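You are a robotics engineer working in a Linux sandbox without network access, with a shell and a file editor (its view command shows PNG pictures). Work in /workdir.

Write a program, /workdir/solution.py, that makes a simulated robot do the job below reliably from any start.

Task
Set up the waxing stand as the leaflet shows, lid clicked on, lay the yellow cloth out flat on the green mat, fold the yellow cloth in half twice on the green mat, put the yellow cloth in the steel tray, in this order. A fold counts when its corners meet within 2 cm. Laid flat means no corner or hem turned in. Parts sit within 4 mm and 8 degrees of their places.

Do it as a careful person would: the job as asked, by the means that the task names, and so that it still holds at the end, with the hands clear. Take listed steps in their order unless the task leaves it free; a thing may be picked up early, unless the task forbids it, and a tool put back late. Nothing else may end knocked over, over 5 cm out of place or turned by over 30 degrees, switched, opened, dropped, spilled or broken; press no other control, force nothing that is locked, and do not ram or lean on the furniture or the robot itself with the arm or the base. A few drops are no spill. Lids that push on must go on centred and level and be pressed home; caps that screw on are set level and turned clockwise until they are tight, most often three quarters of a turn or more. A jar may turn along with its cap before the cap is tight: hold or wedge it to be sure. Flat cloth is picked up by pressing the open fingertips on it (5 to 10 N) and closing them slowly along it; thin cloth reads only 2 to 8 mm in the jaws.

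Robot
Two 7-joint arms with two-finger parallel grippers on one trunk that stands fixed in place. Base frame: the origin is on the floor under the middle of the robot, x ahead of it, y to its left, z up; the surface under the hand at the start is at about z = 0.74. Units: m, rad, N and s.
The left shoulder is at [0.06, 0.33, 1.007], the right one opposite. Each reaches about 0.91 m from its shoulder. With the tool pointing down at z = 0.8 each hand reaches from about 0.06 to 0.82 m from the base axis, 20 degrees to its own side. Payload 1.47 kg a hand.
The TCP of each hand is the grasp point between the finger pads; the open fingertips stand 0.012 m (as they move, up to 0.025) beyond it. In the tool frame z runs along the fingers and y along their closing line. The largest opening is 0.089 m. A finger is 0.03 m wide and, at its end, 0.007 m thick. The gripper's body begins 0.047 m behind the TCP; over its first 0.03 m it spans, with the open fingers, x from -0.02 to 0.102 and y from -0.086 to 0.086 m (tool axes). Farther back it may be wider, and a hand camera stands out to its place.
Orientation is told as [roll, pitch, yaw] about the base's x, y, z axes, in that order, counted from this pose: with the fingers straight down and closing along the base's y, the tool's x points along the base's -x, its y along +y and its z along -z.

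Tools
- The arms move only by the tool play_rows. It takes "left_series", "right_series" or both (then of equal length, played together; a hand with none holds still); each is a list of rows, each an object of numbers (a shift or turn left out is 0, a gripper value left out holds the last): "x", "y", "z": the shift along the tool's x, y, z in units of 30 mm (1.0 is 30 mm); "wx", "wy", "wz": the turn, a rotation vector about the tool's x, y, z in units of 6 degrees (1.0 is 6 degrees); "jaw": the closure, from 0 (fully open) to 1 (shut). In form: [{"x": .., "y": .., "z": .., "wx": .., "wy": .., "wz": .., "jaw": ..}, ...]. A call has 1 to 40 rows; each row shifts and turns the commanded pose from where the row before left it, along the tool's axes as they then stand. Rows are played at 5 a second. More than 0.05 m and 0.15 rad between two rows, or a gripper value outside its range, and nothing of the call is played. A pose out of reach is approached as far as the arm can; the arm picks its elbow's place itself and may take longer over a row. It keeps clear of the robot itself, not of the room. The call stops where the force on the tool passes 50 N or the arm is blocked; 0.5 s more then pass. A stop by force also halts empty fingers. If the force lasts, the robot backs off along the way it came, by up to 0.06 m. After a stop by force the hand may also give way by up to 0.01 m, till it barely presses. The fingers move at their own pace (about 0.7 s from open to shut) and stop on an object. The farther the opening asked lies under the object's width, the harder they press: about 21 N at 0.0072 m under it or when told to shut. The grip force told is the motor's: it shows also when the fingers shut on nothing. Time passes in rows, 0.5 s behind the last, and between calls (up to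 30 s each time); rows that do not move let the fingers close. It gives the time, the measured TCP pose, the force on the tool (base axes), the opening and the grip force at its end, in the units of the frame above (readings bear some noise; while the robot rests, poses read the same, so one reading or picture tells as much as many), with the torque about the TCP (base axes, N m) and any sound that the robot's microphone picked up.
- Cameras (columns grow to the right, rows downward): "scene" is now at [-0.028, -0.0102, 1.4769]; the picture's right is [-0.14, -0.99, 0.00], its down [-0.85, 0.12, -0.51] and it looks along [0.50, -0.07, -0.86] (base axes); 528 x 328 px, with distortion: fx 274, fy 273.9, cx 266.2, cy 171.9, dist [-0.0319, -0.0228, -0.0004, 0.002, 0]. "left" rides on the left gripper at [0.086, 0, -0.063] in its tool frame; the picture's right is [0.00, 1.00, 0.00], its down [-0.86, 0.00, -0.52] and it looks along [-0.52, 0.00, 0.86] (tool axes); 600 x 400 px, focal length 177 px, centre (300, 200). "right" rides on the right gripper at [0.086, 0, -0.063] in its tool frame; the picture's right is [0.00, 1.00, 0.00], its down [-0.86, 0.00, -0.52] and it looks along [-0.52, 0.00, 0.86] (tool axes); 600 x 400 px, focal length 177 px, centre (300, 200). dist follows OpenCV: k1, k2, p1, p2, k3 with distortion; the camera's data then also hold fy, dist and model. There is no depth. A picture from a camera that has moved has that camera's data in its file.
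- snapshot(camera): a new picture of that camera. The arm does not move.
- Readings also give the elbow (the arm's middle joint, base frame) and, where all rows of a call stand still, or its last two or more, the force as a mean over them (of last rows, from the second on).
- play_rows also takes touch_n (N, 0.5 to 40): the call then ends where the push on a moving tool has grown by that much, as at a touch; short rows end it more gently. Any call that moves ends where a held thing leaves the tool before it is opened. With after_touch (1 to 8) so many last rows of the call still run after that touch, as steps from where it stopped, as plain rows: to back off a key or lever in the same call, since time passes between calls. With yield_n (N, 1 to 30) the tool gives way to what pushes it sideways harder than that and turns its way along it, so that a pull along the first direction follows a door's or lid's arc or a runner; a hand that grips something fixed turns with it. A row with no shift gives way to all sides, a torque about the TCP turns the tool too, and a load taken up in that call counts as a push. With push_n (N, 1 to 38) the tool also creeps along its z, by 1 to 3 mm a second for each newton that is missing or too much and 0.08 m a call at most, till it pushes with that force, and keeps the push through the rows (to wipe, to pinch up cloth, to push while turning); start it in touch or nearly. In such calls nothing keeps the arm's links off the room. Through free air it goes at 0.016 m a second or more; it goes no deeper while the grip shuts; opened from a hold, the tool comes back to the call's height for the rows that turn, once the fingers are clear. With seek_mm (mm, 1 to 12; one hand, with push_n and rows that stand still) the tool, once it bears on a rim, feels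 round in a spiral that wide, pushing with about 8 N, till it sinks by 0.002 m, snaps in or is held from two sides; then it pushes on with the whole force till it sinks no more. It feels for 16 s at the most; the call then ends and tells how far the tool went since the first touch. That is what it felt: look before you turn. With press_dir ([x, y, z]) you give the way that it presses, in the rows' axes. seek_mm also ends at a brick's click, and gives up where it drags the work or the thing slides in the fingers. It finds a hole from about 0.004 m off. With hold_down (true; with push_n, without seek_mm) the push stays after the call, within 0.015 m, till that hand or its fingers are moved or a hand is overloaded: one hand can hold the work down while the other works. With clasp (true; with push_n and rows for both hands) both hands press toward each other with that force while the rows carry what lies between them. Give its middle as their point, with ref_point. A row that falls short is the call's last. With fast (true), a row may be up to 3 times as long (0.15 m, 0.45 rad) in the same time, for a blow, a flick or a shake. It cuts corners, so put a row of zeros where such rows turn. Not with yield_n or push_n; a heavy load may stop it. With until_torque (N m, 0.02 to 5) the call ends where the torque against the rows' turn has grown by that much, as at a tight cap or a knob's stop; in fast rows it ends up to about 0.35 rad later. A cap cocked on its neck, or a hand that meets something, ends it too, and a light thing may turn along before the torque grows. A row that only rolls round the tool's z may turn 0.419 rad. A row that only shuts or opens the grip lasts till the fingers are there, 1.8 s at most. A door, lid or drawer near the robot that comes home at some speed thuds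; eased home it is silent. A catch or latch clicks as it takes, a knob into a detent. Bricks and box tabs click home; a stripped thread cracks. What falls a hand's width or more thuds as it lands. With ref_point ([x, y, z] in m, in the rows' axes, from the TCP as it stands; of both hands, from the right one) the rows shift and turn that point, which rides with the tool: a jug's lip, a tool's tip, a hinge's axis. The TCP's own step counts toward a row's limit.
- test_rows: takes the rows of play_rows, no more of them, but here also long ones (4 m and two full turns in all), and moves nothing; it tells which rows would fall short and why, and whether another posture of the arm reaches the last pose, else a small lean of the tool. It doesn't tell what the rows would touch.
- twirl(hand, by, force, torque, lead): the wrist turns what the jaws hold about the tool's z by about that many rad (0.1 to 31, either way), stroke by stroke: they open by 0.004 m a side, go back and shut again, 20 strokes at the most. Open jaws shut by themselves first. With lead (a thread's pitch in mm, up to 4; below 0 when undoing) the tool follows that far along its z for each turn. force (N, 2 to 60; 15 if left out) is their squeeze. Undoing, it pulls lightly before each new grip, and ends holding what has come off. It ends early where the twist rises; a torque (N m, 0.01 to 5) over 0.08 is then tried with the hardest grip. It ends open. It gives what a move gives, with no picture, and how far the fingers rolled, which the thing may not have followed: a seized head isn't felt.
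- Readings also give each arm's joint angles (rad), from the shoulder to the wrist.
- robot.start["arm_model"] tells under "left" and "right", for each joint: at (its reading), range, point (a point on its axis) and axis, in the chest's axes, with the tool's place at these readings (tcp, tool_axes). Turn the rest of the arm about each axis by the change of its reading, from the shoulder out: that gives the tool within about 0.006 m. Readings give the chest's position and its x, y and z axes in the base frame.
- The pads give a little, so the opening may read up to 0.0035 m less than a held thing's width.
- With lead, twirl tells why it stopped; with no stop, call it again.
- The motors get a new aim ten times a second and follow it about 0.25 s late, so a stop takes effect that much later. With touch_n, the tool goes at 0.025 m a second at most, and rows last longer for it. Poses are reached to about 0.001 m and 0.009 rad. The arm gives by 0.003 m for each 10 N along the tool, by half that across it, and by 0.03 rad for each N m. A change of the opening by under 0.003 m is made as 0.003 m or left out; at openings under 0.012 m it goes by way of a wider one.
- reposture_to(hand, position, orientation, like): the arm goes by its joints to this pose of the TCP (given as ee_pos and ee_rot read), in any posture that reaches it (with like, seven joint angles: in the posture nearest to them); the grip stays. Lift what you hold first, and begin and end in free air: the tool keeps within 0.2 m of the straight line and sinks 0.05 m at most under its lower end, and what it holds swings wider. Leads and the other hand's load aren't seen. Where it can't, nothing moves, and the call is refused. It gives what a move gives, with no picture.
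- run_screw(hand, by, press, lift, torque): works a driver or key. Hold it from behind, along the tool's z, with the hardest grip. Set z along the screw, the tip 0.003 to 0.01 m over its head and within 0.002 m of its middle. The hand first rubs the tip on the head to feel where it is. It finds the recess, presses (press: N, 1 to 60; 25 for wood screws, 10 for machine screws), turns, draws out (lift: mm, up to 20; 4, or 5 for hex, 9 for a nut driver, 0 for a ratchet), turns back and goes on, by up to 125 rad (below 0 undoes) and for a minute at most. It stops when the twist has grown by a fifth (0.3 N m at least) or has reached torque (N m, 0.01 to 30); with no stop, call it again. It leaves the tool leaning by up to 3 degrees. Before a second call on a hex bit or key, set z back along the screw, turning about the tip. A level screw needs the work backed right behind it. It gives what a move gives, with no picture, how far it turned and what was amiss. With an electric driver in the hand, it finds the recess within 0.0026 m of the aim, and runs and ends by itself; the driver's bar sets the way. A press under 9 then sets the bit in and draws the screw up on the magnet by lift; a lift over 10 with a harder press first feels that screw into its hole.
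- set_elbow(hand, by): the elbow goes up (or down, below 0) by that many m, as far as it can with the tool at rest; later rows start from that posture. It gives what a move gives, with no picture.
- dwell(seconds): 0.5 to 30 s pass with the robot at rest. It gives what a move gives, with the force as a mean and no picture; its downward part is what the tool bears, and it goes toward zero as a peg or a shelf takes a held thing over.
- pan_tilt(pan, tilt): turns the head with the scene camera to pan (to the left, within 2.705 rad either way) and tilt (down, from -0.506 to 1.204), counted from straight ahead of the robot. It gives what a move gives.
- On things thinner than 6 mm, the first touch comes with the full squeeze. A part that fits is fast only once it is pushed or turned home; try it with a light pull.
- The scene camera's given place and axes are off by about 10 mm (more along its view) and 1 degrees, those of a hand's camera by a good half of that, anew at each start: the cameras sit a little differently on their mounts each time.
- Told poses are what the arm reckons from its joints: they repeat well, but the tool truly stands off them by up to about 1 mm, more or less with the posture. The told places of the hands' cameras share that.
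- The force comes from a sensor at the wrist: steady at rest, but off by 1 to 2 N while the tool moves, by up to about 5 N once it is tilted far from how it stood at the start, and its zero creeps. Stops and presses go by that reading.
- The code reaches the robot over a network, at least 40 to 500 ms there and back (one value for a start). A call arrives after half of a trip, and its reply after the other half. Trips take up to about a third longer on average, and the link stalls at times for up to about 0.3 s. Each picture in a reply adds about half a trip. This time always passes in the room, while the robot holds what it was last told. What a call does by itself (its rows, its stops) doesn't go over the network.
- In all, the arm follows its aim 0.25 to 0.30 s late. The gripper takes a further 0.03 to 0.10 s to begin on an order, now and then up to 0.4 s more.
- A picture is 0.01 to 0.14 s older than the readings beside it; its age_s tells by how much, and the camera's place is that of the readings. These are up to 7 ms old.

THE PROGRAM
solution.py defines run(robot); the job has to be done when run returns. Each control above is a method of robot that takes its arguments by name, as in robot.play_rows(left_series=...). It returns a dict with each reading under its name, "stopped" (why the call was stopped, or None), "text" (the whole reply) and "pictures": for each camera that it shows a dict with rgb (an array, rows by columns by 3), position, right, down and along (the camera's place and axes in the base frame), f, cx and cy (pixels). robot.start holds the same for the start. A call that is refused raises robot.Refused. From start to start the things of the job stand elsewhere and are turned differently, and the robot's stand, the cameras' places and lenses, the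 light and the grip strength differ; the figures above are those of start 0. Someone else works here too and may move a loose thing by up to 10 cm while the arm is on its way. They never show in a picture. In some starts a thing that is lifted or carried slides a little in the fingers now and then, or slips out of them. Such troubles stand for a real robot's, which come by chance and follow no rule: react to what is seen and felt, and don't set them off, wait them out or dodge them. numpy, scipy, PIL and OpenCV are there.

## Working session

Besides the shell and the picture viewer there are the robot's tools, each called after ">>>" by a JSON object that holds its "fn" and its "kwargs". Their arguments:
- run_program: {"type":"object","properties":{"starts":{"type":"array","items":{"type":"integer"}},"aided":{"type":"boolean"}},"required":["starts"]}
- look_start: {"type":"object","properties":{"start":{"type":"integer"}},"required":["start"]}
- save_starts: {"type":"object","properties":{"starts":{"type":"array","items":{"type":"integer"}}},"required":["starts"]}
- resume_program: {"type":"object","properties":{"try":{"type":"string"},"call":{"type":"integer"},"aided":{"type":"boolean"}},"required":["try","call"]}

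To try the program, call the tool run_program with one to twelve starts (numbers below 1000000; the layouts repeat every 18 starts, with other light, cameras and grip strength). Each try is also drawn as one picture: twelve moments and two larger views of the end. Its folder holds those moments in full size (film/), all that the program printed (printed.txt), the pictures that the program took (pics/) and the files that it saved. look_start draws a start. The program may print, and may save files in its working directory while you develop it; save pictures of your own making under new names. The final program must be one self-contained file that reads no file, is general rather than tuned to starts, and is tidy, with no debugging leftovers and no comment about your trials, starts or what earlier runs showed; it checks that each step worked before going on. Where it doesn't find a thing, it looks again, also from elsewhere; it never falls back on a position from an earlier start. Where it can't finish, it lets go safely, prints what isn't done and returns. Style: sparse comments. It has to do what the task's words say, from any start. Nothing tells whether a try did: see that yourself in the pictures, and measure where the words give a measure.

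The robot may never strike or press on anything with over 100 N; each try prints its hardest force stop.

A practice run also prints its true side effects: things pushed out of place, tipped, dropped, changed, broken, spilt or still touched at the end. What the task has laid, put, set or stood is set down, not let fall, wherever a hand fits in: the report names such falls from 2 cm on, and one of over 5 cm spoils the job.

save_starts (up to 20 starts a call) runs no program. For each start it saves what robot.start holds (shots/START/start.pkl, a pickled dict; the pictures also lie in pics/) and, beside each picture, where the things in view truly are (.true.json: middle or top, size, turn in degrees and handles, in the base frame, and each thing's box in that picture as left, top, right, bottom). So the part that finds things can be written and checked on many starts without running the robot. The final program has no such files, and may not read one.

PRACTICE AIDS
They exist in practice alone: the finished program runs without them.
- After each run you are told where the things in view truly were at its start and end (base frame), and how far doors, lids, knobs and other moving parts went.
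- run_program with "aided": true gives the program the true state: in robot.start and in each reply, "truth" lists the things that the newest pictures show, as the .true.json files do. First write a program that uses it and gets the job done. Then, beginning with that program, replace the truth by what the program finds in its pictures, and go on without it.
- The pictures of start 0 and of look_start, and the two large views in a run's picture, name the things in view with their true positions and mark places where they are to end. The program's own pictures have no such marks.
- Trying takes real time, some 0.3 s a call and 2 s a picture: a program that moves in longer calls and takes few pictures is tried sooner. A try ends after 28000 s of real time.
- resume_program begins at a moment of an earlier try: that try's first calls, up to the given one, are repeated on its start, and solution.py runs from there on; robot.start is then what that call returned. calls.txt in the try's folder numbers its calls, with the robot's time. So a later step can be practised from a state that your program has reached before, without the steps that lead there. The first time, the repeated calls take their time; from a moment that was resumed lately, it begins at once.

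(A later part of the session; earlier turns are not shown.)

```bash
cd /workdir; cat dev/stand.py; cat dev/log.py; cat dev/run_stand.py
```

```text
PLATE_TOP = 0.748
RING, SLOTS = -0.085, (0.005, 0.095)


class Part:
    """A part of the stand. Each grip is the turn of the hand against the part, the width and a cost."""

    def __init__(self, name, shape, height, grips, finger_floor, seat, foot, entry):
        self.name, self.shape, self.height, self.grips = name, shape, height, grips
        self.finger_floor, self.seat, self.foot, self.entry = finger_floor, seat, foot, entry
        self.seated = shape.lifted(foot - TABLE)

    def cloud(self, place, foot=TABLE):
        top = min(self.height, self.shape.points[:, 2].max() - TABLE + 0.003)
        return np.r_[prism(self.shape.outline, place, foot, foot + top),
                     prism(circle(0.009, 8), place, foot + top, foot + self.height)]


def all_round(width):
    return [(turn, width, 0) for turn in np.arange(24) * np.pi / 12]


REST = Shape(rectangle(0.016, 0.07), 0.788, 'blue', 0.2, solid_from=0.743)
REST.points[:, 2] = np.interp(np.abs(REST.points[:, 1]), [0.0215, 0.022, 0.027], [0.78, 0.789, 0.794])
REST_GRIPS = [(np.pi / 2, 0.016, 0), (-np.pi / 2, 0.016, 0), (0, 0.07, 1.5), (np.pi, 0.07, 1.5)]
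POT = Part('pot', Shape(circle(0.0237), 0.798, 'red', 0.25, rim=True), 0.058, all_round(0.05), 0.026,
           RING, PLATE_TOP, 0.03)
LID = Part('lid', Shape(circle(0.028), 0.756, 'red', 0.3, solid_from=0.742), 0.016, all_round(0.056), 0.0025,
           RING, 0.798, 0.02)
DAUBER = Part('dauber', Shape(circle(0.0205), 0.78, 'orange', 0.15), 0.074, all_round(0.018), 0.045, RING, 0.774, 0.05)
RESTS = [Part(name, REST, 0.054, REST_GRIPS, 0.017, slot, PLATE_TOP, 0.024)
         for name, slot in zip(('first rest', 'second rest'), SLOTS)]
BILLET = Part('billet', Shape(rectangle(0.14, 0.04), 0.764, 'bright', 0.4, cell=0.003), 0.024,
              [(0, 0.04, 0), (np.pi, 0.04, 0)], 0.003, np.mean(SLOTS), 0.788, 0.024)
BILLET.seated = Shape(BILLET.shape.outline, 0.812, 'warm', 0.04, cell=0.003)
PARTS = [POT, LID, DAUBER, *RESTS, BILLET]


class Stand:
    """Sets up the waxing stand with the left hand."""
    hand = 'left'

    def __init__(self, site):
        self.site, self.body = site, site.body
        self.plate = None
        self.loose = {}
        self.pot_offset = np.zeros(3)
        self.left = list(PARTS)

    def overview(self, attempt=0):
        site = self.site
        spots = ([(0.12, 0.22, 1.6, 0), (0.12, 0.42, 3.1, 0.35), (-0.03, 0.38, 0.6, 0)],
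                 [(0.1, 0.05, 1.0, 0), (0.18, 0.3, 3.1, 0.45), (0.05, 0.5, 4.6, 0)])[attempt % 2]
        return [site.look_from(self.hand, at(site.mat[:2] + (x, y), TABLE + 0.31), yaw, np.array([lean, 0]), jaw=1)
                for x, y, yaw, lean in spots]

    def area(self):
        return self.site.mat[:2] + [-0.2, -0.15], self.site.mat[:2] + [0.36, 0.7]

    def find_parts(self, views):
        self.loose.clear()
        for shape in dict.fromkeys(part.shape for part in reversed(self.left)):
            parts = [part for part in self.left if part.shape is shape]
            for part, place in zip(parts, shape.search(views, *self.area(), len(parts), self.taken_up)):
                self.note(part, shape.fit(views, place, (3, 2))[0])

    def taken_up(self, xy):
        """Where no further part can be standing."""
        taken = self.site.behind_leaflet(xy)
        for place, half in [(self.plate, (0.125, 0.05))] + [
                (self.loose[p.name], p.shape.outline.max(0) + 0.005) for p in self.left if p.name in self.loose]:
            taken |= np.all(np.abs(turned(xy - place[:2], -place[2])) < half, -1)
        return taken

    def note(self, part, place):
        self.loose[part.name] = place
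        self.site.obstacles[part.name] = part.cloud(place)

    def find_plate(self, views):
        site = self.site
        for place in PLATE.search(views, *self.area()):
            views = [site.look_from(self.hand, at(placed([[along, 0.0]], place)[0], TABLE + 0.21), place[2] + np.pi / 2)
                     for along in (-0.06, 0.06)]
            place, share = PLATE.fit(views, place)
            if share > 0.5:
                self.plate = min((place + [0, 0, turn] for turn in (0, np.pi)), key=lambda p: -self.slot_marks(views, p))
                site.obstacles['plate'] = np.r_[
                    prism(circle(0.032), self.seat(RING), PLATE_TOP, 0.77),
                    np.concatenate([prism(rectangle(0.028, 0.084), self.seat(s), PLATE_TOP, 0.762) for s in SLOTS])]
                return True
        return False

    @staticmethod
    def slot_marks(views, place):
        """How much straight edge there is where the outer slot would be with the plate lying this way round."""
        across = np.arange(-0.018, 0.0181, 0.001) + SLOTS[1]
        grid = np.stack(np.meshgrid(across, np.linspace(-0.03, 0.03, 25), [0.758]), -1)[:, :, 0]
        total = 0
        for view in views:
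            px = view.project(placed(grid, place))
            if view.shows(px).all():
                total += np.abs(np.median(np.diff(sample(view.tone('bright'), px), axis=1), axis=0)).sum()
        return total

    def seat(self, along):
        return np.r_[placed([[along, 0.0]], self.plate)[0], self.plate[2]]

    def target(self, part):
        return self.seat(part.seat) + {LID: 1, DAUBER: 0.5}.get(part, 0) * self.pot_offset

    def survey(self, mat_views):
        site = self.site
        for attempt in range(3):
            views = self.overview(attempt)
            site.calibrate(self.hand, mat_views + views)
            if site.leaflet is None:
                site.note_leaflet(views + mat_views[-1:])
            if self.plate is not None or self.find_plate(views):
                self.find_parts(views)
                if len(self.loose) == len(self.left):
                    return
        if self.plate is None:
            raise Trouble('the base plate is not to be seen')

    def inspect(self, shape, place, within):
        """Finds an outline from straight above, near the given place."""
        long = shape.radius > 0.05
        yaw = place[2] + np.pi / 2 if long else None
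        if long and np.cos(yaw - azimuth(self.hand, place)) > 0:
            yaw += np.pi
        for _ in range(3):
            view = self.site.look_from(self.hand, at(place, shape.z + (0.2 if long else 0.16)), yaw, jaw=0)
            found = shape.near([view], place, within)
            if found is None or np.linalg.norm(found[:2] - place[:2]) < 0.008:
                break
            place = found
        return found

    def locate(self, part):
        for attempt in range(4):
            place = self.inspect(part.shape, self.loose[part.name], 0.02) if part.name in self.loose else None
            if place is not None:
                self.note(part, place)
                return place
            self.find_parts(self.overview(attempt))
        raise Trouble(f'the {part.name} is not to be found')

    def holds(self, part, place, foot, turns, width, lean):
        """Poses of the hand that hold the part at this place."""
        depth, drop = min(0.012, part.height / 2), 0.015 * abs(np.sin(lean))
        for turn in turns:
            yaw = own_yaw(self.hand, place, place[2] + turn)
            pose = Pose(at(place, foot + part.finger_floor + depth * np.cos(lean) + drop), yaw, lean * heading(yaw))
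            yield pose.shifted((depth - fingertip(width)) * pose.R[:, 2])

    def cost(self, pose, width, cloud, lift):
        cost = max(strain(self.hand, pose), strain(self.hand, pose.shifted(lift * UP)))
        if np.isfinite(cost):
            room = min(self.site.room(pose.shifted(z * UP), width, cloud) for z in (0, lift / 2))
            cost += 300 * max(0, 0.012 - room) + 50 * (room < 0.001)
        return cost + 0.15 * abs(pose.yaw - self.body.aim[self.hand].yaw)

    def plan(self, part, place, foot):
        """The best pair of poses for taking the part and for setting it in."""
        cloud, seat = self.site.cloud(but=[part.name]), self.target(part)
        around = self.site.cloud(but=[part.name, 'plate'] + [p.name for p in PARTS if p.seat == part.seat])
        best = (np.inf,)
        for lean in sorted(np.arange(-0.9, 0.91, 0.075), key=abs):
            if 5 * abs(lean) > best[0]:
                break
            for width in {grip[1] for grip in part.grips}:
                turns, _, extra = zip(*(grip for grip in part.grips if grip[1] == width))
                gap = min(OPENING, width + 0.022)
                take = min((self.cost(p, gap, cloud, part.height), i, p)
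                           for i, p in enumerate(self.holds(part, place, foot, turns, width, lean)))
                if take[0] < best[0]:
                    put = min((self.cost(p, width + 0.012, around, 0.04), i, p)
                              for i, p in enumerate(self.holds(part, seat, part.foot, turns, width, lean)))
                    best = min(best, (take[0] + put[0] + extra[0], width, gap, take[2], put[2]), key=lambda b: b[0])
        if not np.isfinite(best[0]):
            raise Trouble(f'the {part.name} is out of reach')
        return best[1:]

    def take(self, part, shape, place, foot):
        """Grips the part if it is still at its place; gives its width and the poses here and at its seat."""
        body, site, hand = self.body, self.site, self.hand
        width, gap, take, put = self.plan(part, place, foot)
        above = take.shifted((part.height - part.finger_floor + 0.012) * UP)
        if not site.travel(hand, above, floor=0.85, jaw=jaw_for(gap), but=[part.name]):
            return None
        now = shape.near([site.look(hand)], place, 0.006)
        log('check', part.name, now is not None and (now - place).round(4), 'lean', take.lean.round(2), 'w', width)
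        if now is None or np.linalg.norm(now[:2] - place[:2]) > 0.0045:
            return None
        if self.lower(take, 6, step=0.01) < 0.002:
            body.grip([hand], np.linspace(jaw_for(gap), jaw_for(width - 0.01), 5))
            body.grip([hand], [1])
            if self.holding(width):
                return width, take, put
            body.grip([hand], [jaw_for(gap)] * 3)
        body.go(hand, above)
        return None

    def lower(self, goal, force, step=0.004):
        """Goes down until the hand bears on something, twice to be sure; gives its height over the goal."""
        height = np.inf
        for _ in range(4):
            arrived = self.body.go(self.hand, goal, step=step, rest=1, touch_n=force)
            before, height = height, self.body.pose(self.hand).p[2] - goal.p[2]
            if arrived or before - height < 0.002:
                break
        return height

    def holding(self, width):
        return abs(self.body.width(self.hand) - width + 0.001) < 0.004 and 'left the tool' not in str(self.body.state['stopped'])

    def carry(self, part, width, foot, put):
        site, here = self.site, self.body.aim[self.hand]
        cloud = site.cloud(but=['leaflet'])
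        path = np.linspace(here.p[:2], put.p[:2], 20)
        near = np.linalg.norm(cloud[:, None, :2] - path, axis=-1).min(1) < part.shape.radius + 0.03
        floor = cloud[near, 2].max(initial=TABLE) + 0.018 + here.p[2] - foot
        self.body.go(self.hand, here.shifted(0.02 * UP), step=0.01)
        arrived = self.holding(width) and site.travel(self.hand, put.shifted((part.entry + 0.008) * UP), floor, step=0.03)
        return arrived and self.holding(width)

    def set_in(self, part, put):
        """Lowers the held part into its seat; tells whether it went in."""
        body, hand = self.body, self.hand
        height = self.lower(put.shifted(-0.005 * UP), 4) - 0.005
        log('touch', part.name, round(height, 4))
        if height > (0.011 if part is BILLET else 0.007):
            body.grip([hand], [1] * 3, push_n=8, seek_mm=6, press_dir=[float(v) for v in -put.R[2]])
            height = body.pose(hand).p[2] - put.p[2]
            log('seek', part.name, (body.pose(hand).p - put.p).round(4), body.force(hand))
        return height < (0.016 if part in (POT, DAUBER) else 0.012)

    def press(self, snaps, most):
        """Presses down a millimetre at a time until the lid is heard to snap."""
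        start = self.body.aim[self.hand]
        for depth in np.arange(0.001, 0.013, 0.001):
            if self.body.snaps > snaps or self.body.force(self.hand)[2] > most:
                break
            self.body.go(self.hand, start.shifted(-depth * UP), rest=1)

    def press_lid_home(self, place, snaps):
        pose = min((Pose(at(place, LID.seated.z + fingertip(0.036)), own_yaw(self.hand, place, yaw), lean)
                    for yaw in np.arange(12) * np.pi / 6 for lean in [(0, 0)]),
                   key=lambda p: self.cost(p, 0.036, self.site.cloud(but=['pot', 'lid']), 0.03))
        self.site.travel(self.hand, pose.shifted(0.025 * UP), jaw=jaw_for(0.036), but=['pot', 'lid'])
        self.lower(pose.shifted(-0.003 * UP), 4)
        self.press(snaps, 30)
        self.body.go(self.hand, pose.shifted(0.03 * UP), step=0.015)

    def let_go(self, part, width):
        body, hand = self.body, self.hand
        if body.force(hand)[2] > 3:
            body.go(hand, body.pose(hand))
        body.grip([hand], [jaw_for(width + 0.012)] * 3)
        body.go(hand, body.aim[hand].shifted((part.height - part.finger_floor + 0.02) * UP), step=0.015)

    def put_back(self, part, width, take):
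        body, hand = self.body, self.hand
        body.go(hand, body.aim[hand].shifted(0.02 * UP), step=0.01)
        self.site.travel(hand, take.shifted(0.02 * UP), floor=body.aim[hand].p[2] + 0.02, step=0.03)
        self.lower(take.shifted(-0.004 * UP), 4)
        self.let_go(part, width)

    def fit(self, part):
        body, site, hand = self.body, self.site, self.hand
        seat, snaps, misplaced = self.seat(part.seat), body.snaps, None
        for _ in range(7):
            shape, place, foot = misplaced or (part.shape, self.locate(part), TABLE)
            grip = self.take(part, shape, place, foot)
            if grip is None:
                continue
            width, take, put = grip
            truth(self, part, 'taken')
            misplaced = None
            site.obstacles.pop(part.name, None)
            carried = self.carry(part, width, foot, put)
            truth(self, part, 'carried' if carried else 'LOST')
            if not (carried and self.set_in(part, put)):
                if self.holding(width):
                    self.put_back(part, width, take)
                continue
            if part is LID:
                self.press(snaps, 18)
            self.let_go(part, width)
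            site.obstacles[part.name] = part.cloud(seat, part.foot)
            place = self.inspect(part.seated, seat, 0.008 if part is not BILLET else 0.02)
            log('seen', part.name, place is not None and (place - seat).round(4))
            truth(self, part, 'set')
            if place is None:
                self.loose.pop(part.name, None)
            elif part in (DAUBER, BILLET) and np.linalg.norm(place[:2] - self.target(part)[:2]) > 0.0024:
                misplaced = part.seated, place, part.foot
            else:
                for _ in range(2):
                    if part is LID and body.snaps == snaps:
                        self.press_lid_home(place, snaps)
                if part is LID and body.snaps == snaps:
                    raise Trouble('the lid did not click on')
                if part in (POT, LID):
                    self.pot_offset = np.r_[place[:2] - seat[:2], 0]
                return
        raise Trouble(f'the {part.name} could not be set in')

    def set_up(self):
        while self.left:
            self.fit(self.left[0])
            self.loose.pop(self.left.pop(0).name, None)


LOG = open('log.txt', 'w')
np.set_printoptions(precision=4, suppress=True, linewidth=200)
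BODY = []
def log(*a):
    print('%6.1f' % BODY[0].state['clock'], '#%d' % COUNT[0], *a, file=LOG, flush=True)
COUNT = [0]
_init, _call = Body.__init__, Body.call
def init(s, robot):
    _init(s, robot); BODY.append(s)
def call(s, name, **k):
    COUNT[0] += 1
    o = _call(s, name, **k)
    extra = [l for l in o['text'].split('\n') if l and not any(l.startswith(w) for w in ('clock', 'left_', 'right_', 'chest', 'head', 'left joints', 'right joints', 'pictures', 'taken'))]
    extra = [e for e in extra if 'changed by as much' not in e and not (name == 'set_elbow' and 'out of reach' in e)]
    if extra: log('   >>', name, [e[:200] for e in extra])
    return o
Body.__init__, Body.call = init, call
def true(name):
    return [t for t in BODY[0].state.get('truth', []) if name in t['name']]
def truth(stand, part, tag):
    b = BODY[0]
    if 'truth' not in b.state: return
    if tag != 'set': b.call('snapshot', camera='left')
    key = {'pot': 'wax pot', 'billet': 'sample billet'}.get(part.name, part.name.split()[-1])
    T = true(key)
    if T:
        p = b.pose('left').p
        t = min(T, key=lambda t: np.linalg.norm(t['centre'] - p))
        s = stand.seat(part.seat)
        log('   TRUE', tag, part.name, 'rel tcp', ((t['centre'] - p) * 1000).round(1), 'rel seat', ((t['centre'][:2] - s[:2]) * 1000).round(1), 'z', t['foot_top_z'], 'tilt', t['tilt'], 'yaw', round(np.degrees(wrap(np.radians(t['yaw']) - s[2], np.pi))))
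def run(robot):
    b=Body(robot);site=Site(b)
    site.find_mat();log('mat',site.mat)
    views=site.study_mat('left');log('mat',site.mat,site.mounts)
    st=Stand(site);st.survey(views);log('mat',site.mat,site.mounts,'leaflet',site.leaflet,'plate',st.plate,st.loose)
    st.set_up()
    site.park('left');site.look('scene')
```

```bash
cd /workdir; cat dev/dbg.py; cat dev/lay.py dev/off.py dev/cal29.py dev/sum.py; cat last.sh pr.sh mont.py crop.py; ls runs | tail -30; cat shots/0/pics/*scene*.true.json | head -120
```

```text
import time, pickle
def truth(b,name):
    return [t for t in b.state.get('truth',[]) if t['name']==name]
def cl(b):
    c=truth(b,'yellow cloth')
    return (c[0]['own_corners'],c[0]['lies_open'],c[0]['top_z']) if c else None
def brief(b,tag='',hands=HANDS):
    s=b.state
    print('%s t=%.1f'%(tag,s['clock']),*['%s %s F%s w%.4f'%(h[0],s[h+'_ee_pos'],s[h+'_force'],s[h+'_gripper_width']) for h in hands],cl(b))
_call=Body.call
def call2(s,name,**k):
    o=_call(s,name,**k)
    extra=[l for l in o['text'].split('\n') if not any(l.startswith(w) for w in('clock','left_','right_','chest','head','left joints','right joints','pictures','taken'))]
    if extra: print('   >>',name,[e[:220] for e in extra])
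    return o
Body.call=call2
def snap(b,c): return b.call('snapshot',camera=c)['pictures'][c]
def pinch(b,poses,w0=0.03,push=6,zt=0.743):
    j0=jaw_for(w0)
    b.follow({h:[p.raised(0.80),p.raised(zt+0.032)] for h,p in poses.items()},jaw=j0)
    hs=list(poses)
    b.grip(hs,[j0]*5+list(np.linspace(j0,1,6))+[1],push_n=push)
    brief(b,'pinched',hs)
def tip(w): return 0.012+0.013*np.sqrt(max(0,1-(w/0.089)**2))
def pinch(b,poses,w0=0.045,push=7,zt=0.743,n=8,verbose=True):
    j0=jaw_for(w0)
    b.follow({h:[p.raised(0.80),p.raised(zt+tip(w0)+0.006)] for h,p in poses.items()},jaw=j0)
    hs=list(poses)
    b.grip(hs,[j0]*8,push_n=push)
    if verbose: brief(b,'pressed',hs)
    b.grip(hs,list(np.linspace(j0,1,n+1))[1:]+[1,1],push_n=push)
    brief(b,'pinched w0=%.3f push=%g n=%d'%(w0,push,n),hs)
def take(b,h,P,tries=((0.055,5),(0.065,5),(0.075,7))):
    for w0,push in tries:
        pinch(b,{h:P},w0,push,n=6,verbose=False)
        b.go(h,b.aim[h].shifted([0,0,0.03]),step=0.015);brief(b,'lift',[h])
        if b.width(h)>0.001: return True
    raise Trouble('no pinch')
def own(b): return np.array(cl(b)[0])
def pinch2(b,poses,shift,w0=0.05,push=5,zt=0.743,n=8):
    """poses: start centre; shift: dict of base-frame xy shifts while closing"""
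    j0=jaw_for(w0);hs=list(poses)
    b.follow({h:[p.raised(0.80),p.raised(zt+tip(w0)+0.006)] for h,p in poses.items()},jaw=j0)
    b.grip(hs,[j0]*7,push_n=push)
    series={}
    for h in hs:
        d=b.aim[h].R.T@at(shift[h],0)/n/0.03
        series[h+'_series']=[dict(x=float(d[0]),y=float(d[1]),jaw=float(j)) for j in np.linspace(j0,1,n+1)[1:]]+[dict(jaw=1.)]*2
    b.call('play_rows',**series,push_n=push);b.aim.update({h:b.pose(h) for h in hs})
    brief(b,'pinched',hs)
def edge_pinch(b,pts,ins,yaws,w0=0.04,s=0.028,k=1.0,push=5,n=8,lean=None,zt=0.743):
    hs=list(pts);j0=jaw_for(w0)
    P={}
    for h in hs:
        L=np.zeros(2) if lean is None else lean[h]
        t=np.linalg.norm(L)
        # lowest fingertip edge on the aimed point
        xy=pts[h]+(s-w0/2)*ins[h]
        z=zt+0.006+tip(w0)*np.cos(t)+0.015*np.sin(t)
        if t>0: xy=xy-unit(L)*(tip(w0)*np.sin(t)-0.008*np.cos(t))
        P[h]=Pose(at(xy,z),yaws[h],L)
    b.follow({h:[P[h].raised(0.81),P[h]] for h in hs},jaw=j0)
    b.grip(hs,[j0]*7,push_n=push)
    series={}
    for h in hs:
        d=b.aim[h].R.T@at((k-0.5)*w0*ins[h],0)/n/0.03
        series[h+'_series']=[dict(x=float(d[0]),y=float(d[1]),jaw=float(j)) for j in np.linspace(j0,1,n+1)[1:]]+[dict(jaw=1.)]*2
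    b.call('play_rows',**series,push_n=push);b.aim.update({h:b.pose(h) for h in hs})

def gaps(b):
    c=own(b);print('   gaps',[round(1000*np.linalg.norm(c[i]-c[j])) for i,j in((0,3),(1,2),(0,1),(2,3),(0,2),(1,3))])
def arch(A,Z,z0,slope=0.7,top=0.085):
    X=np.linalg.norm(Z.p[:2]-A.p[:2])
    return [A.toward(Z,s).raised(z0+min(top,slope*X*min(s,1-s))) for s in (0.1,0.3,0.5,0.7,0.85,1)]
def gpinch(b,spec,push=6,n=8,zt=0.745,high=0.81):
    """spec[h]=dict(pt=edge point, ins=inward, yaw, w0, out=outer pad's place inside the edge, k, tilt=outer finger lower, lean)"""
    hs=list(spec);P={};J={}
    for h,s in spec.items():
        w0=s['w0'];J[h]=jaw_for(w0);t=s.get('tilt',0)
        L=t*s['ins']+s.get('lean',np.zeros(2))
        xy=s['pt']+(s['out']+w0/2)*s['ins']-L*tip(w0)
        z=zt+0.005+tip(w0)+abs(t)*w0/2+0.015*np.linalg.norm(s.get('lean',0))
        P[h]=Pose(at(xy,z),s['yaw'],L)
    b.follow({h:[P[h].raised(high),P[h]] for h in hs},jaw=J)
    b.call('play_rows',**{h+'_series':[dict(jaw=J[h])]*7 for h in hs},push_n=push);b.aim.update({h:b.pose(h) for h in hs})
    brief(b,'pressed',hs)
    series={}
    for h,s in spec.items():
        d=b.aim[h].R.T@at((s['k']-0.5)*s['w0']*s['ins'],0)/n/0.03
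        series[h+'_series']=[dict(x=float(d[0]),y=float(d[1]),z=float(d[2]),jaw=float(j)) for j in np.linspace(J[h],1,n+1)[1:]]+[dict(jaw=1.)]*2
    b.call('play_rows',**series,push_n=push);b.aim.update({h:b.pose(h) for h in hs})
    brief(b,'pinched',hs)
def shut(b,hs,push=None):
    for i in range(2):
        if max(b.width(h) for h in hs)>0.004:
            b.grip(hs,[1,1],**({'push_n':push} if push else {}));brief(b,'reshut',hs)
def probe(b,routes,step=0.2):
    series={}
    for h,r in routes.items():
        series[h+'_series']=b.rows_through([b.aim[h]]+list(r))
    o=b.robot.test_rows(**series)
    return o
def dpinch(b,h,pt,ins,yaw,s=0.022,drag=0.012,gap=0.005,push=6,lean=(0,0),zt=0.743,n=7,high=0.82):
    """pt: where the low corner of the finger goes on the edge"""
    w0=s+drag+gap;j0=jaw_for(w0);L=np.array(lean,float);t=np.linalg.norm(L)
    xy=pt+(s-w0/2)*ins
    if t>0: xy=xy-unit(L)*(tip(w0)*np.sin(t)-0.015*np.cos(t))
    P=Pose(at(xy,zt+0.006+tip(w0)*np.cos(t)+0.015*np.sin(t)),yaw,L)
    ok=b.go(h,P.raised(high),P,jaw=j0)
    if not ok: brief(b,'SHORT');raise Trouble('short')
    R=P.R.T;down=list(map(float,R@[0,0,-1]))
    def row(d,j):
        d=R@at(d,0)/0.03
        return dict(x=float(d[0]),y=float(d[1]),z=float(d[2]),jaw=float(j))
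    b.call('play_rows',**{h+'_series':[dict(jaw=j0)]*7},push_n=push,press_dir=down);b.aim[h]=b.pose(h)
    rows=[row(drag/3*ins,j0)]*3 if drag else []
    rows+=[row(w0/2/n*ins,j) for j in np.linspace(j0,1,n+1)[1:]]+[dict(jaw=1.)]*2
    b.call('play_rows',**{h+'_series':rows},push_n=push,press_dir=down);b.aim[h]=b.pose(h)
    brief(b,'pinched',[h])
    if b.width(h)>0.004: b.grip([h],[1,1]);brief(b,'reshut',[h])
import json,glob,numpy as np
def things(s):
    T={}
    for f in glob.glob(f'/workdir/shots/{s}/pics/*.true.json'):
        for t in json.load(open(f))['things']:
            p=t.get('centre') or t.get('top_centre') or t.get('top')
            T[(t['name'],tuple(p))]=dict(t,p=p)
    return list(T.values())
if __name__=='__main__':
  for s in range(18):
    T=things(s)
    def g(n): return [(t['p'][0],t['p'][1],int(t['yaw'])) for t in T if t['name']==n]
    print(s,'mat',g('green mat'),'tray',g('steel tray'),'leaf',g('leaflet'))
import sys,glob,json
sys.path.insert(0,'/workdir/dev')
from cam import load
exec(''.join(open(f'/workdir/dev/{n}.py').read() for n in ('motion','vision','site','stand')))
np.set_printoptions(precision=4,suppress=True,linewidth=200)
def pic(run,n,mount=np.zeros(6)): return View(load(glob.glob(f'/workdir/runs/{run}/pics/{n:03d}_*.png')[0]),np.array(mount))
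def draw(v,shape,place,k=70,scale=4):
    c=v.project(at(place,shape.z));o=np.rint(c).astype(int)-k
    im=cv2.getRectSubPix(v.rgb,(2*k,2*k),(o[0]+k-0.5,o[1]+k-0.5));im=cv2.resize(im,None,fx=scale,fy=scale,interpolation=cv2.INTER_CUBIC).clip(0,255).astype(np.uint8)[...,::-1].copy()
    for p in v.project(placed(shape.points,place)): cv2.circle(im,tuple(np.rint((p-o+0.5)*scale).astype(int)),2,(0,255,255),-1)
    for p in shape.sightings(v,place,3)[1]: cv2.circle(im,tuple(np.rint((p-o+0.5)*scale).astype(int)),2,(0,0,255),-1)
    return im
import re
def mount(run):
    l=[l for l in open(f'/workdir/runs/{run}/log.txt') if 'leaflet' in l][0]
    return np.array(re.search(r"array\(\[(.*?)\]",l).group(1).split(','),float)
exec(open('/workdir/dev/t_cal.py').read().split("if __name__")[0])
import pickle,os
def mounts():
    if os.path.exists('/workdir/dev/mounts.pkl'): return pickle.load(open('/workdir/dev/mounts.pkl','rb'))
    M={}
    for s in (0,5,9,12,13,17):
        m=[t['p'] for t in things(s) if t['name']=='green mat'][0]
        for h in HANDS:
            fs=sorted(glob.glob(f'/workdir/runs/029_start{s}/pics/*_{h}.png'))[1:]
            fs=fs[:5]+fs[5:7]
            M[s,h]=calibrate([View(load(f)) for f in fs],[m[0],m[1],0],0,0)[0]
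            print(s,h,np.degrees(M[s,h][[0,1,2,8]]).round(2),(M[s,h][3:6]*1000).round(1),((M[s,h][6:8]-m[:2])*1000).round(1))
    pickle.dump(M,open('/workdir/dev/mounts.pkl','wb'));return M
M=mounts()
def views29(s,h):
    return [View(load(f),M[s,h][:6]) for f in sorted(glob.glob(f'/workdir/runs/029_start{s}/pics/*_{h}.png'))[1:]]
def ortho(v,c,size,z,res):
    u=np.arange(-size[0]/2,size[0]/2,res);w=np.arange(-size[1]/2,size[1]/2,res)
    X,Y=np.meshgrid(c[0]-u,c[1]-w,indexing='ij')
    px=v.project(np.stack([X,Y,X*0+z],-1)).astype(np.float32)
    return cv2.remap(v.rgb,px[...,0],px[...,1],cv2.INTER_CUBIC).clip(0,255).astype(np.uint8)[...,::-1]
import sys,glob,re,numpy as np
for d in sorted(glob.glob(f'/workdir/runs/{sys.argv[1]}_start*')):
    print('==',d[-12:]);t=None
    for l in open(d+'/log.txt'):
        l=l.rstrip()
        if 'TRUE taken' in l or 'TRUE carried' in l:
            v=np.array(re.search(r'rel tcp \[(.*?)\]',l).group(1).split(),float);q=np.array([np.hypot(*v[:2]),v[2]]);tilt=int(re.search(r'tilt (\d+)',l).group(1))
            if 'taken' in l: t=q
            elif abs(q-t).max()>1.8 or tilt>1: print('SLID',t,l[:150])
        elif 'TRUE set' in l:
            v=np.array(re.search(r'rel seat \[(.*?)\]',l).group(1).split(),float)
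            if np.hypot(*v)>2.5 or 'tilt 0' not in l: print(l[:150])
        elif 'touch' in l and '>>' not in l: pass
        elif 'mat [' in l or 'heard: snap' in l: pass
        elif ('check' in l or 'seen' in l) and 'False' not in l: pass
        elif 'grip' in l and '>>' not in l: pass
        else: print(l[:230])
#!/bin/bash
# last.sh N cols scale [run]
d=${4:-$(ls -d runs/* | tail -1)}
python3 mont.py v/a.png $2 $3 $(ls $d/pics/*.png | tail -n $1); echo $d
#!/bin/bash
cut -c1-${1:-300} $(ls -d runs/* | tail -1)/printed.txt
import cv2,numpy as np,sys
def mont(files,out,cols=3,scale=1.0,labels=None):
    ims=[]
    for i,f in enumerate(files):
        im=cv2.imread(f) if isinstance(f,str) else f
        if scale!=1: im=cv2.resize(im,None,fx=scale,fy=scale,interpolation=cv2.INTER_CUBIC if scale>1 else cv2.INTER_AREA)
        im=im.copy()
        l=labels[i] if labels else (f[-28:] if isinstance(f,str) else str(i))
        cv2.putText(im,l,(3,14),0,0.45,(0,255,255),1)
        ims.append(im)
    h=max(i.shape[0] for i in ims);w=max(i.shape[1] for i in ims)
    rows=(len(ims)+cols-1)//cols
    M=np.zeros((rows*h,cols*w,3),np.uint8)
    for k,im in enumerate(ims):
        M[k//cols*h:k//cols*h+im.shape[0],k%cols*w:k%cols*w+im.shape[1]]=im
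    cv2.imwrite(out,M)
if __name__=='__main__':
    mont(sys.argv[4:],sys.argv[1],int(sys.argv[2]),float(sys.argv[3]))
import sys,glob,cv2
from mont import mont
# crop.py N cols [x0 y0 x1 y1 scale]
n,cols=int(sys.argv[1]),int(sys.argv[2])
box=list(map(int,sys.argv[3:7])) if len(sys.argv)>6 else [150,100,450,330]
sc=float(sys.argv[7]) if len(sys.argv)>7 else 1.5
d=sys.argv[8] if len(sys.argv)>8 else sorted(glob.glob('runs/*'))[-1]
fs=sorted(glob.glob(d+'/pics/*.png'))[-n:]
mont([cv2.imread(f)[box[1]:box[3],box[0]:box[2]] for f in fs],'v/a.png',cols,sc,[f[-14:] for f in fs])
026_start0
027_start0
028_start0
028_start1
028_start2
028_start3
028_start4
028_start5
029_start0
029_start12
029_start13
029_start17
029_start5
029_start9
030_start0
031_start0
032_start0
033_start0
033_start13
033_start17
033_start9
034_start1
034_start12
034_start15
034_start17
034_start22
034_start38
035_start22
035_start43
035_start50
{"time_s": 0.0, "things": [{"name": "wax pot", "centre": [0.537, 0.386, 0.769], "size": [0.05, 0.05, 0.058], "yaw": -16.0, "tilt": 0, "foot_top_z": [0.74, 0.798], "box": [113, 134, 136, 157]}, {"name": "felt dauber", "centre": [0.383, 0.382, 0.777], "size": [0.04, 0.04, 0.074], "yaw": -5.0, "tilt": 0, "foot_top_z": [0.74, 0.814], "box": [110, 180, 129, 196]}, {"name": "billet rest", "centre": [0.43, 0.245, 0.767], "size": [0.016, 0.07, 0.054], "yaw": 23.0, "tilt": 0, "foot_top_z": [0.74, 0.794], "box": [152, 158, 181, 182]}, {"name": "billet rest", "centre": [0.6, 0.287, 0.767], "size": [0.016, 0.07, 0.054], "yaw": -104.0, "tilt": 0, "foot_top_z": [0.74, 0.794], "box": [149, 115, 165, 141]}, {"name": "sample billet", "centre": [0.55, 0.465, 0.752], "size": [0.14, 0.04, 0.024], "yaw": 175.0, "tilt": 0, "foot_top_z": [0.74, 0.764], "box": [91, 130, 116, 170]}, {"name":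 "pot lid", "centre": [0.51, 0.237, 0.748], "size": [0.056, 0.056, 0.016], "yaw": -161.0, "tilt": 0, "foot_top_z": [0.74, 0.756], "box": [163, 144, 182, 160]}, {"name": "yellow cloth", "centre": [0.429, -0.445, 0.763], "corners": [[0.565, -0.412, 0.741], [0.341, -0.397, 0.745], [0.337, -0.497, 0.763], [0.469, -0.527, 0.769]], "top_z": 0.8, "own_corners": [[0.423, -0.402, 0.745], [0.339, -0.497, 0.774], [0.42, -0.467, 0.774], [0.565, -0.412, 0.741]], "lies_open": 0.28, "box": [356, 115, 412, 175]}, {"name": "green mat", "top": [0.435, -0.055, 0.743], "size": [0.39, 0.39], "yaw": -90.0}, {"name": "wax tray", "top": [0.403, -0.431, 0.744], "size": [0.214, 0.214], "yaw": -117.0}, {"name": "steel tray", "centre": [0.403, -0.431, 0.752], "size": [0.22, 0.22, 0.025], "yaw": -117.0, "tilt": 0, "foot_top_z": [0.74, 0.765], "box": [342, 118, 420, 193]}, {"name": "leaflet", "centre": [0.789, 0.153, 0.873], "size": [0.42, 0.193, 0.265], "yaw": -90.0, "tilt": 0, "foot_top_z": [0.74, 1.005], "box": [143, 8, 256, 113]}]}
```

View /workdir/start0/pics/000_scene.png

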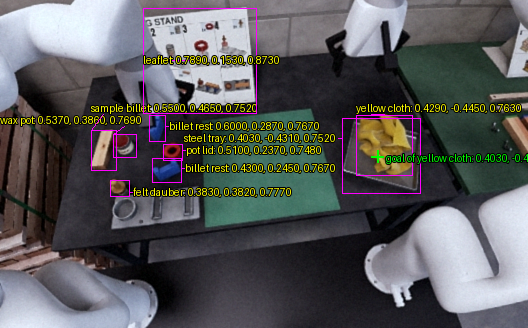

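```bash
cd /workdir; python3 dev/lay.py; ls runs/029_start0/pics runs/014_start0 runs/024_start0 runs/027_start0; python3 mont.py v/a.png 3 0.9 $(ls runs/029_start0/pics/*right.png | tail -n 6)
```

```text
0 mat [(0.435, -0.055, -90)] tray [(0.403, -0.431, -117)] leaf [(0.789, 0.153, -90)]
1 mat [(0.585, 0.045, -90)] tray [(0.551, -0.322, -67)] leaf []
2 mat [(0.535, 0.045, -90)] tray [(0.56, -0.314, -72)] leaf []
3 mat [(0.485, 0.095, -90)] tray [(0.454, -0.261, -84)] leaf [(0.832, 0.356, -86)]
4 mat [(0.435, -0.055, -90)] tray [(0.377, -0.396, -95)] leaf [(0.807, 0.193, -91)]
5 mat [(0.535, 0.045, -90)] tray [(0.581, -0.278, -90)] leaf []
6 mat [(0.435, -0.055, -90)] tray [(0.471, -0.431, -104)] leaf [(0.794, 0.258, -89)]
7 mat [(0.535, 0.045, -90)] tray [(0.565, -0.333, -93)] leaf []
8 mat [(0.485, -0.005, -90)] tray [(0.535, -0.368, -72)] leaf []
9 mat [(0.385, -0.105, -90)] tray [(0.418, -0.461, -98)] leaf [(0.729, 0.172, -80)]
10 mat [(0.535, -0.005, -90)] tray [(0.466, -0.368, -91)] leaf []
11 mat [(0.585, -0.055, -90)] tray [(0.612, -0.422, -66)] leaf []
12 mat [(0.535, -0.055, -90)] tray [(0.592, -0.426, -53)] leaf []
13 mat [(0.385, -0.205, -90)] tray [(0.385, -0.585, -110)] leaf [(0.706, 0.082, -84)]
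14 mat [(0.585, -0.055, -90)] tray [(0.563, -0.409, -71)] leaf []
15 mat [(0.635, -0.005, -90)] tray [] leaf []
16 mat [(0.585, -0.055, -90)] tray [(0.55, -0.413, -103)] leaf []
17 mat [(0.685, -0.055, -90)] tray [] leaf []
runs/014_start0:
calls.txt
film
film.png
pics
printed.txt
solution.py

runs/024_start0:
calls.txt
film
film.png
pics
printed.txt
solution.py

runs/027_start0:
calls.txt
film
film.png
pics
printed.txt
solution.py

runs/029_start0/pics:
000_left.json
000_left.png
000_right.json
000_right.png
000_scene.json
000_scene.png
002_scene.json
002_scene.png
004_right.json
004_right.png
007_right.json
007_right.png
009_right.json
009_right.png
012_right.json
012_right.png
014_right.json
014_right.png
017_right.json
017_right.png
019_right.json
019_right.png
023_left.json
023_left.png
026_left.json
026_left.png
028_left.json
028_left.png
031_left.json
031_left.png
033_left.json
033_left.png
036_left.json
036_left.png
038_left.json
038_left.png
041_left.json
041_left.png
043_left.json
043_left.png
046_left.json
046_left.png
048_left.json
048_left.png
051_left.json
051_left.png
056_left.json
056_left.png
058_left.json
058_left.png
060_left.json
060_left.png
063_left.json
063_left.png
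065_left.json
065_left.png
067_left.json
067_left.png
```

```bash
cd /workdir; for r in 004 006 010 011 014; do echo "=== $r"; awk '/^def run/{f=1} f' runs/${r}_start0/solution.py; done
```

```text
=== 004
def run(robot):
    b=Bot(robot)
    t=time.time()
    o=b.move('left',[0.40,0.35,1.0],rpy(0,0,0.3))
    R=rpy(0,0,-0.3)
    o=b.move('right',[0.548,-0.42,0.85],R)
    b.snap('right')
    o=pinch(b,'right',[0.548,-0.418],R);print(o['text'])
    b.snap('right')
    print(time.time()-t)
    o=b.move('right',[0.548,-0.418,0.85],R,step=0.02);brief(o,'right')
    b.snap('right');b.snap('scene')
    o=b.move('right',[0.46,-0.42,1.22],R,step=0.03);brief(o,'right')
    b.snap('right');b.snap('scene')
    print(time.time()-t)
    o=b.move('right',[0.44,-0.10,1.22],R,step=0.03);brief(o,'right')
    o=b.call('dwell',seconds=2);brief(o,'right')
    b.snap('right');b.snap('scene')
    print(time.time()-t)
=== 006
def run(robot):
    b=Bot(robot)
    t=time.time()
    R=rpy(0,0,-0.3);Rt=rpy(0,-0.3,-0.3)
    o=path(b,'right',[([0.62,-0.10,1.17],Rt),([0.62,-0.10,1.13],Rt),([0.52,-0.10,1.02],R),[0.27,-0.10,0.80],[0.23,-0.10,0.79]],R);brief(o,'right')
    b.snap('scene')
    o=b.move('left',[0.48,0.10,1.0],rpy(0,0,0.3))
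    b.snap('left')
    print(time.time()-t)
=== 010
def run(robot):
    b=Body(robot);t=time.time()
    P=Pose([0.51,-0.035,0.8],0.0)
    take(b,'left',P)
    b.follow({'left':[Pose([0.48,0.0,0.92],0.4),Pose([0.28,0.08,1.03],1.57)],'right':[Pose([0.27,-0.14,0.92],-0.4),Pose([0.28,-0.19,1.03],-1.0)]},step=0.035)
    brief(b);snap(b,'scene')
    b.follow({'left':[Pose([0.28,0.13,1.03],1.57)],'right':[Pose([0.28,-0.24,1.03],-1.0)]},step=0.005,touch_n=3)
    brief(b);snap(b,'scene')
    L,R=b.aim['left'],b.aim['right']
    f=lambda P,x,z,s:Pose([x,P.p[1]-0.005*s,z],P.yaw)
    b.follow({h:[f(P,0.28,0.99,SIDE[h]),f(P,0.50,0.80,SIDE[h]),f(P,0.56,0.775,SIDE[h])] for h,P in(('left',L),('right',R))},step=0.03)
    brief(b);snap(b,'scene')
    b.grip(['left'],[jaw_for(0.04)])
    b.go('left',b.aim['left'].raised(0.85),Pose([0.42,0.05,0.96],0.3))
    brief(b);snap(b,'scene');snap(b,'left')
    print(time.time()-t)
=== 011
def run(robot):
    b=Body(robot);t=time.time()
    P=Pose([0.385,-0.028,0.8],0.0)
    take(b,'left',P);snap(b,'left')
    b.follow({'left':[Pose([0.36,0.0,0.92],0.2),Pose([0.27,0.04,1.06],0.8)],'right':[Pose([0.47,-0.20,0.92],-1.0),Pose([0.27,-0.15,1.06],-0.8)]},step=0.035)
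    brief(b);snap(b,'scene')
    b.follow({'left':[Pose([0.27,0.08,1.06],0.8)],'right':[Pose([0.27,-0.19,1.06],-0.8)]},step=0.005,touch_n=1.5)
    brief(b);snap(b,'scene')
    L,R=b.aim['left'],b.aim['right']
    f=lambda P,x,z,s:Pose([x,P.p[1]-0.003*s,z],P.yaw)
    b.follow({h:[f(P,0.27,1.02,SIDE[h]),f(P,0.50,0.80,SIDE[h]),f(P,0.56,0.776,SIDE[h])] for h,P in(('left',L),('right',R))},step=0.03)
    brief(b);snap(b,'scene')
    b.grip(HANDS,[1,1,1]+list(np.linspace(1,jaw_for(0.05),6)),push_n=3)
    brief(b)
    b.follow({h:[b.aim[h].raised(0.85),Pose([0.46,0.17*SIDE[h]-0.055,1.0],0.3*SIDE[h])] for h in HANDS})
    brief(b);snap(b,'scene');snap(b,'left')
    print(time.time()-t)
=== 014
def run(robot):
    b=Body(robot);t=time.time()
    def stroke(h,c,out,yaw,z=0.7725,a=-0.05,e=0.03):
        o=heading(out);c=np.array(c)
        b.go(h,Pose(at(c+a*o,0.83),yaw),Pose(at(c+a*o,z),yaw),jaw=1)
        b.go(h,Pose(at(c+e*o,z),yaw),step=0.01);brief(b,'stroked',[h])
        b.go(h,b.aim[h].raised(0.82));snap(b,h);brief(b,'up',[h])
    def press(h,c,yaw,n=5):
        b.go(h,Pose(at(c,0.82),yaw),Pose(at(c,0.775),yaw),jaw=1)
        b.grip([h],[1]*8,push_n=n);brief(b,'pressed',[h])
        b.go(h,b.aim[h].raised(0.82));snap(b,h);brief(b,'up',[h])
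    stroke('right',[0.557,-0.17],-0.785,-2.356)
    press('right',[0.553,-0.166],-2.356)
    press('right',[0.277,-0.194],-0.785)
    b.go('right',Pose([0.45,-0.35,1.0],-0.3))
    press('left',[0.283,0.083],0.785)
    stroke('left',[0.279,0.087],2.356,0.785)
    b.go('left',Pose([0.47,-0.04,0.98],0.0,[-0.15,0]));snap(b,'left');brief(b)
    print(time.time()-t)
```

```bash
cd /workdir; for r in 012 013 020 024 027; do echo "=== $r"; awk '/^def run/{f=1} f' runs/${r}_start0/solution.py; done; python3 mont.py v/a.png 3 0.8 $(for r in 006 010 011 014 024 027; do ls runs/${r}_start0/pics/*scene.png | tail -1; done)
```

```text
=== 012
def run(robot):
    b=Body(robot);t=time.time()
    d=0.015/2**.5
    P={'left':Pose([0.317+d,0.106-d,0.8],0.785),'right':Pose([0.31+d,-0.181+d,0.8],-0.785)}
    b.follow({h:[P[h].raised(0.83)] for h in HANDS},jaw=jaw_for(0.05));snap(b,'left');snap(b,'right')
    pinch(b,P,0.05,5,n=6);snap(b,'left');snap(b,'right')
    b.follow({h:[P[h].raised(0.81)] for h in HANDS},step=0.015);brief(b);snap(b,'left');snap(b,'right')
    if min(b.width(h) for h in HANDS)<0.001: return
    f=lambda P,x,z,s:Pose([x,-0.055+0.135*s,z],P.yaw)
    b.follow({h:[f(P[h],0.40,0.95,SIDE[h]),f(P[h],0.57,1.07,SIDE[h])] for h in HANDS},step=0.03);brief(b);snap(b,'scene')
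    b.follow({h:[f(P[h],0.57,1.03,SIDE[h]),f(P[h],0.34,0.81,SIDE[h]),f(P[h],0.29,0.78,SIDE[h])] for h in HANDS},step=0.03);brief(b);snap(b,'left');snap(b,'right')
    b.grip(HANDS,[jaw_for(0.04)])
    brief(b)
    b.follow({h:[b.aim[h].raised(0.83)] for h in HANDS});snap(b,'left');snap(b,'right')
    b.follow({h:[Pose([0.46,0.17*SIDE[h]-0.055,1.0],0.3*SIDE[h])] for h in HANDS})
    brief(b);snap(b,'scene')
    print(time.time()-t)
=== 013
def run(robot):
    b=Body(robot);t=time.time()
    b.go('right',Pose([0.45,-0.35,1.0],-0.3))
    b.go('left',Pose([0.47,-0.04,0.98],0.0,[-0.15,0]));snap(b,'left')
    b.go('left',Pose([0.33,0.08,0.82],0.0));snap(b,'left')
    b.go('left',Pose([0.60,0.11,0.82],0.0));snap(b,'left')
    b.go('left',Pose([0.45,0.25,1.0],0.3))
    b.go('right',Pose([0.33,-0.19,0.82],0.0));snap(b,'right')
    b.go('right',Pose([0.60,-0.17,0.82],0.0));snap(b,'right')
    b.go('right',Pose([0.57,-0.17,0.81],-1.5));snap(b,'right')
    b.go('right',Pose([0.45,-0.25,0.95],-0.3));brief(b)
    print(time.time()-t)
=== 020
def run(robot):
    b=Body(robot);t=time.time()
    c=own(b)[:,:2];mid=c.mean(0);s=0.028
    src={'left':c[2],'right':c[3]};dst={'left':c[1],'right':c[0]}
    D={h:unit(mid-src[h]) for h in HANDS};E={h:unit(mid-dst[h]) for h in HANDS}
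    Y={h:2.356*SIDE[h] for h in HANDS}
    b.follow({h:[Pose([0.5,-0.05+0.16*SIDE[h],0.95],1.0*SIDE[h]),Pose(at(src[h],0.85),Y[h])] for h in HANDS})
    gpinch(b,{h:dict(pt=src[h],ins=D[h],yaw=Y[h],w0=0.042,out=-0.012,k=1.0,tilt=0.0) for h in HANDS},push=5,zt=0.743);shut(b,HANDS,5)
    snap(b,'left');snap(b,'right')
    A={h:b.aim[h] for h in HANDS};brief(b)
    if min(b.width(h) for h in HANDS)<0.001: return
    Z={h:Pose(at(dst[h]+(s+0.010)*E[h],0.776),0.785*SIDE[h]) for h in HANDS}
    b.follow({h:arch(A[h],Z[h],0.778) for h in HANDS},step=0.025);brief(b);gaps(b)
    b.grip(HANDS,[jaw_for(0.02)]);brief(b)
    b.follow({h:[Z[h].shifted(at(-0.04*E[h],0)),Z[h].shifted(at(-0.04*E[h],0.05))] for h in HANDS},step=0.012);brief(b);gaps(b)
    snap(b,'left');snap(b,'right')
    c=own(b)[:,:2];dst={'left':c[1],'right':c[0]}
    gpinch(b,{h:dict(pt=dst[h],ins=E[h],yaw=0.785*SIDE[h],w0=0.055,out=-0.008,k=1.0,tilt=0.02) for h in HANDS},push=6,zt=0.743);shut(b,HANDS,6)
    snap(b,'left');snap(b,'right')
    b.follow({h:[b.aim[h].shifted([0,-0.03*SIDE[h],0.05])] for h in HANDS},step=0.02);brief(b);gaps(b)
    snap(b,'left');snap(b,'right')
    print(time.time()-t)
=== 024
def run(robot):
    b=Body(robot);t=time.time()
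    c=own(b)[:,:2];print(c)
    u=unit(c[2]+c[3]-c[0]-c[1]);v=np.array([-u[1],u[0]])   # u far, v left
    M={'left':(c[1]+c[2])/2-0.013*v,'right':(c[0]+c[3])/2+0.013*v}
    Y={h:bearing(u)+1.571*SIDE[h] for h in HANDS}
    b.follow({h:[Pose([0.42,-0.05+0.18*SIDE[h],0.95],0.8*SIDE[h]),Pose(at(M[h],0.85),Y[h])] for h in HANDS})
    w0=0.05
    gpinch(b,{h:dict(pt=M[h]-0.003*u,ins=u,yaw=Y[h],w0=w0,out=-w0/2,k=0.5) for h in HANDS},push=6,zt=0.743);shut(b,HANDS,6)
    snap(b,'left');snap(b,'right')
    if min(b.width(h) for h in HANDS)<0.001: return
    A={h:b.aim[h] for h in HANDS}
    H=0.768+0.165
    b.follow({h:[A[h].raised(H)] for h in HANDS},step=0.02);brief(b);gaps(b);snap(b,'scene')
    xs=0.24
    b.follow({h:[Pose([xs-0.015,A[h].p[1],H],Y[h])] for h in HANDS},step=0.02,rest=3);brief(b);gaps(b);snap(b,'left')
    Z={h:Pose([xs+0.18,A[h].p[1],0.774],Y[h]) for h in HANDS}
    b.follow({h:[Pose([xs+0.02,A[h].p[1],H-0.035],Y[h]),Z[h]] for h in HANDS},step=0.02);brief(b);gaps(b);snap(b,'left')
    b.grip(HANDS,[jaw_for(0.02)]);brief(b)
    b.follow({h:[Z[h].shifted([0.04,0,0]),Z[h].shifted([0.04,0,0.05])] for h in HANDS},step=0.012);brief(b);gaps(b)
    b.follow({'left':[Pose([0.38,0.0,0.95],0.1)],'right':[Pose([0.42,-0.35,0.98],-0.3)]})
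    snap(b,'left')
    print(time.time()-t)
=== 027
def run(robot):
    b=Body(robot);t=time.time()
    c=own(b)[:,:2]
    N=c.mean(0)+[0,0];F=np.array([0.432,-0.047])
    ex,ey=np.array([1.,0]),np.array([0,1.])
    b.follow({'left':[Pose([0.3,0.0,0.88],1.571,[0,-0.3])],'right':[Pose([0.5,-0.25,0.9],-3.14)]})
    dpinch(b,'left',N,ex,1.571,lean=[0,-0.3]);snap(b,'left')
    A=b.aim['left'];b.go('left',Pose(A.p+[0,0.004,0.003],A.yaw,[0.1,-0.5]))
    b.go('right',Pose([0.45,-0.07,0.86],-3.14))
    gpinch(b,{'right':dict(pt=F-0.012*ex,ins=ey,yaw=-3.14,w0=0.05,out=-0.025,k=0.5)},push=6,zt=0.743);shut(b,['right'],6);snap(b,'right')
    if min(b.width(h) for h in HANDS)<0.001: return
    A={h:b.aim[h] for h in HANDS};A['right'].lean=np.array([0,0.15]);A['left'].p[0]-=0.005;A['right'].p[0]+=0.003
    H=0.935
    def to(dy,z): return {h:[Pose([A[h].p[0],A[h].p[1]+dy,z],A[h].yaw,A[h].lean)] for h in HANDS}
    b.follow(to(0,0.81),step=0.02);snap(b,'left')
    b.follow(to(0,H),step=0.02);brief(b);gaps(b);snap(b,'scene')
    b.follow(to(-0.10,H),step=0.02,rest=3);brief(b);gaps(b);snap(b,'left')
    b.follow(to(-0.07,H-0.035),step=0.02)
    b.follow(to(0.085,0.779),step=0.02);brief(b);gaps(b);snap(b,'left')
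    b.grip(HANDS,[jaw_for(0.02)]);brief(b)
    o={'left':-ex,'right':ey}
    b.follow({h:[b.aim[h].shifted(at(0.035*o[h],0)),b.aim[h].shifted(at(0.035*o[h],0.05))] for h in HANDS},step=0.012);brief(b);gaps(b)
    b.follow({'left':[Pose([0.3,0.05,0.9],1.0,[0,-0.3])],'right':[Pose([0.5,-0.3,0.98],-2.5)]})
    b.follow({'left':[Pose([0.36,-0.03,0.88],0.1)],'right':[Pose([0.42,-0.35,0.98],-0.3)]})
    snap(b,'left')
    print(time.time()-t)
```

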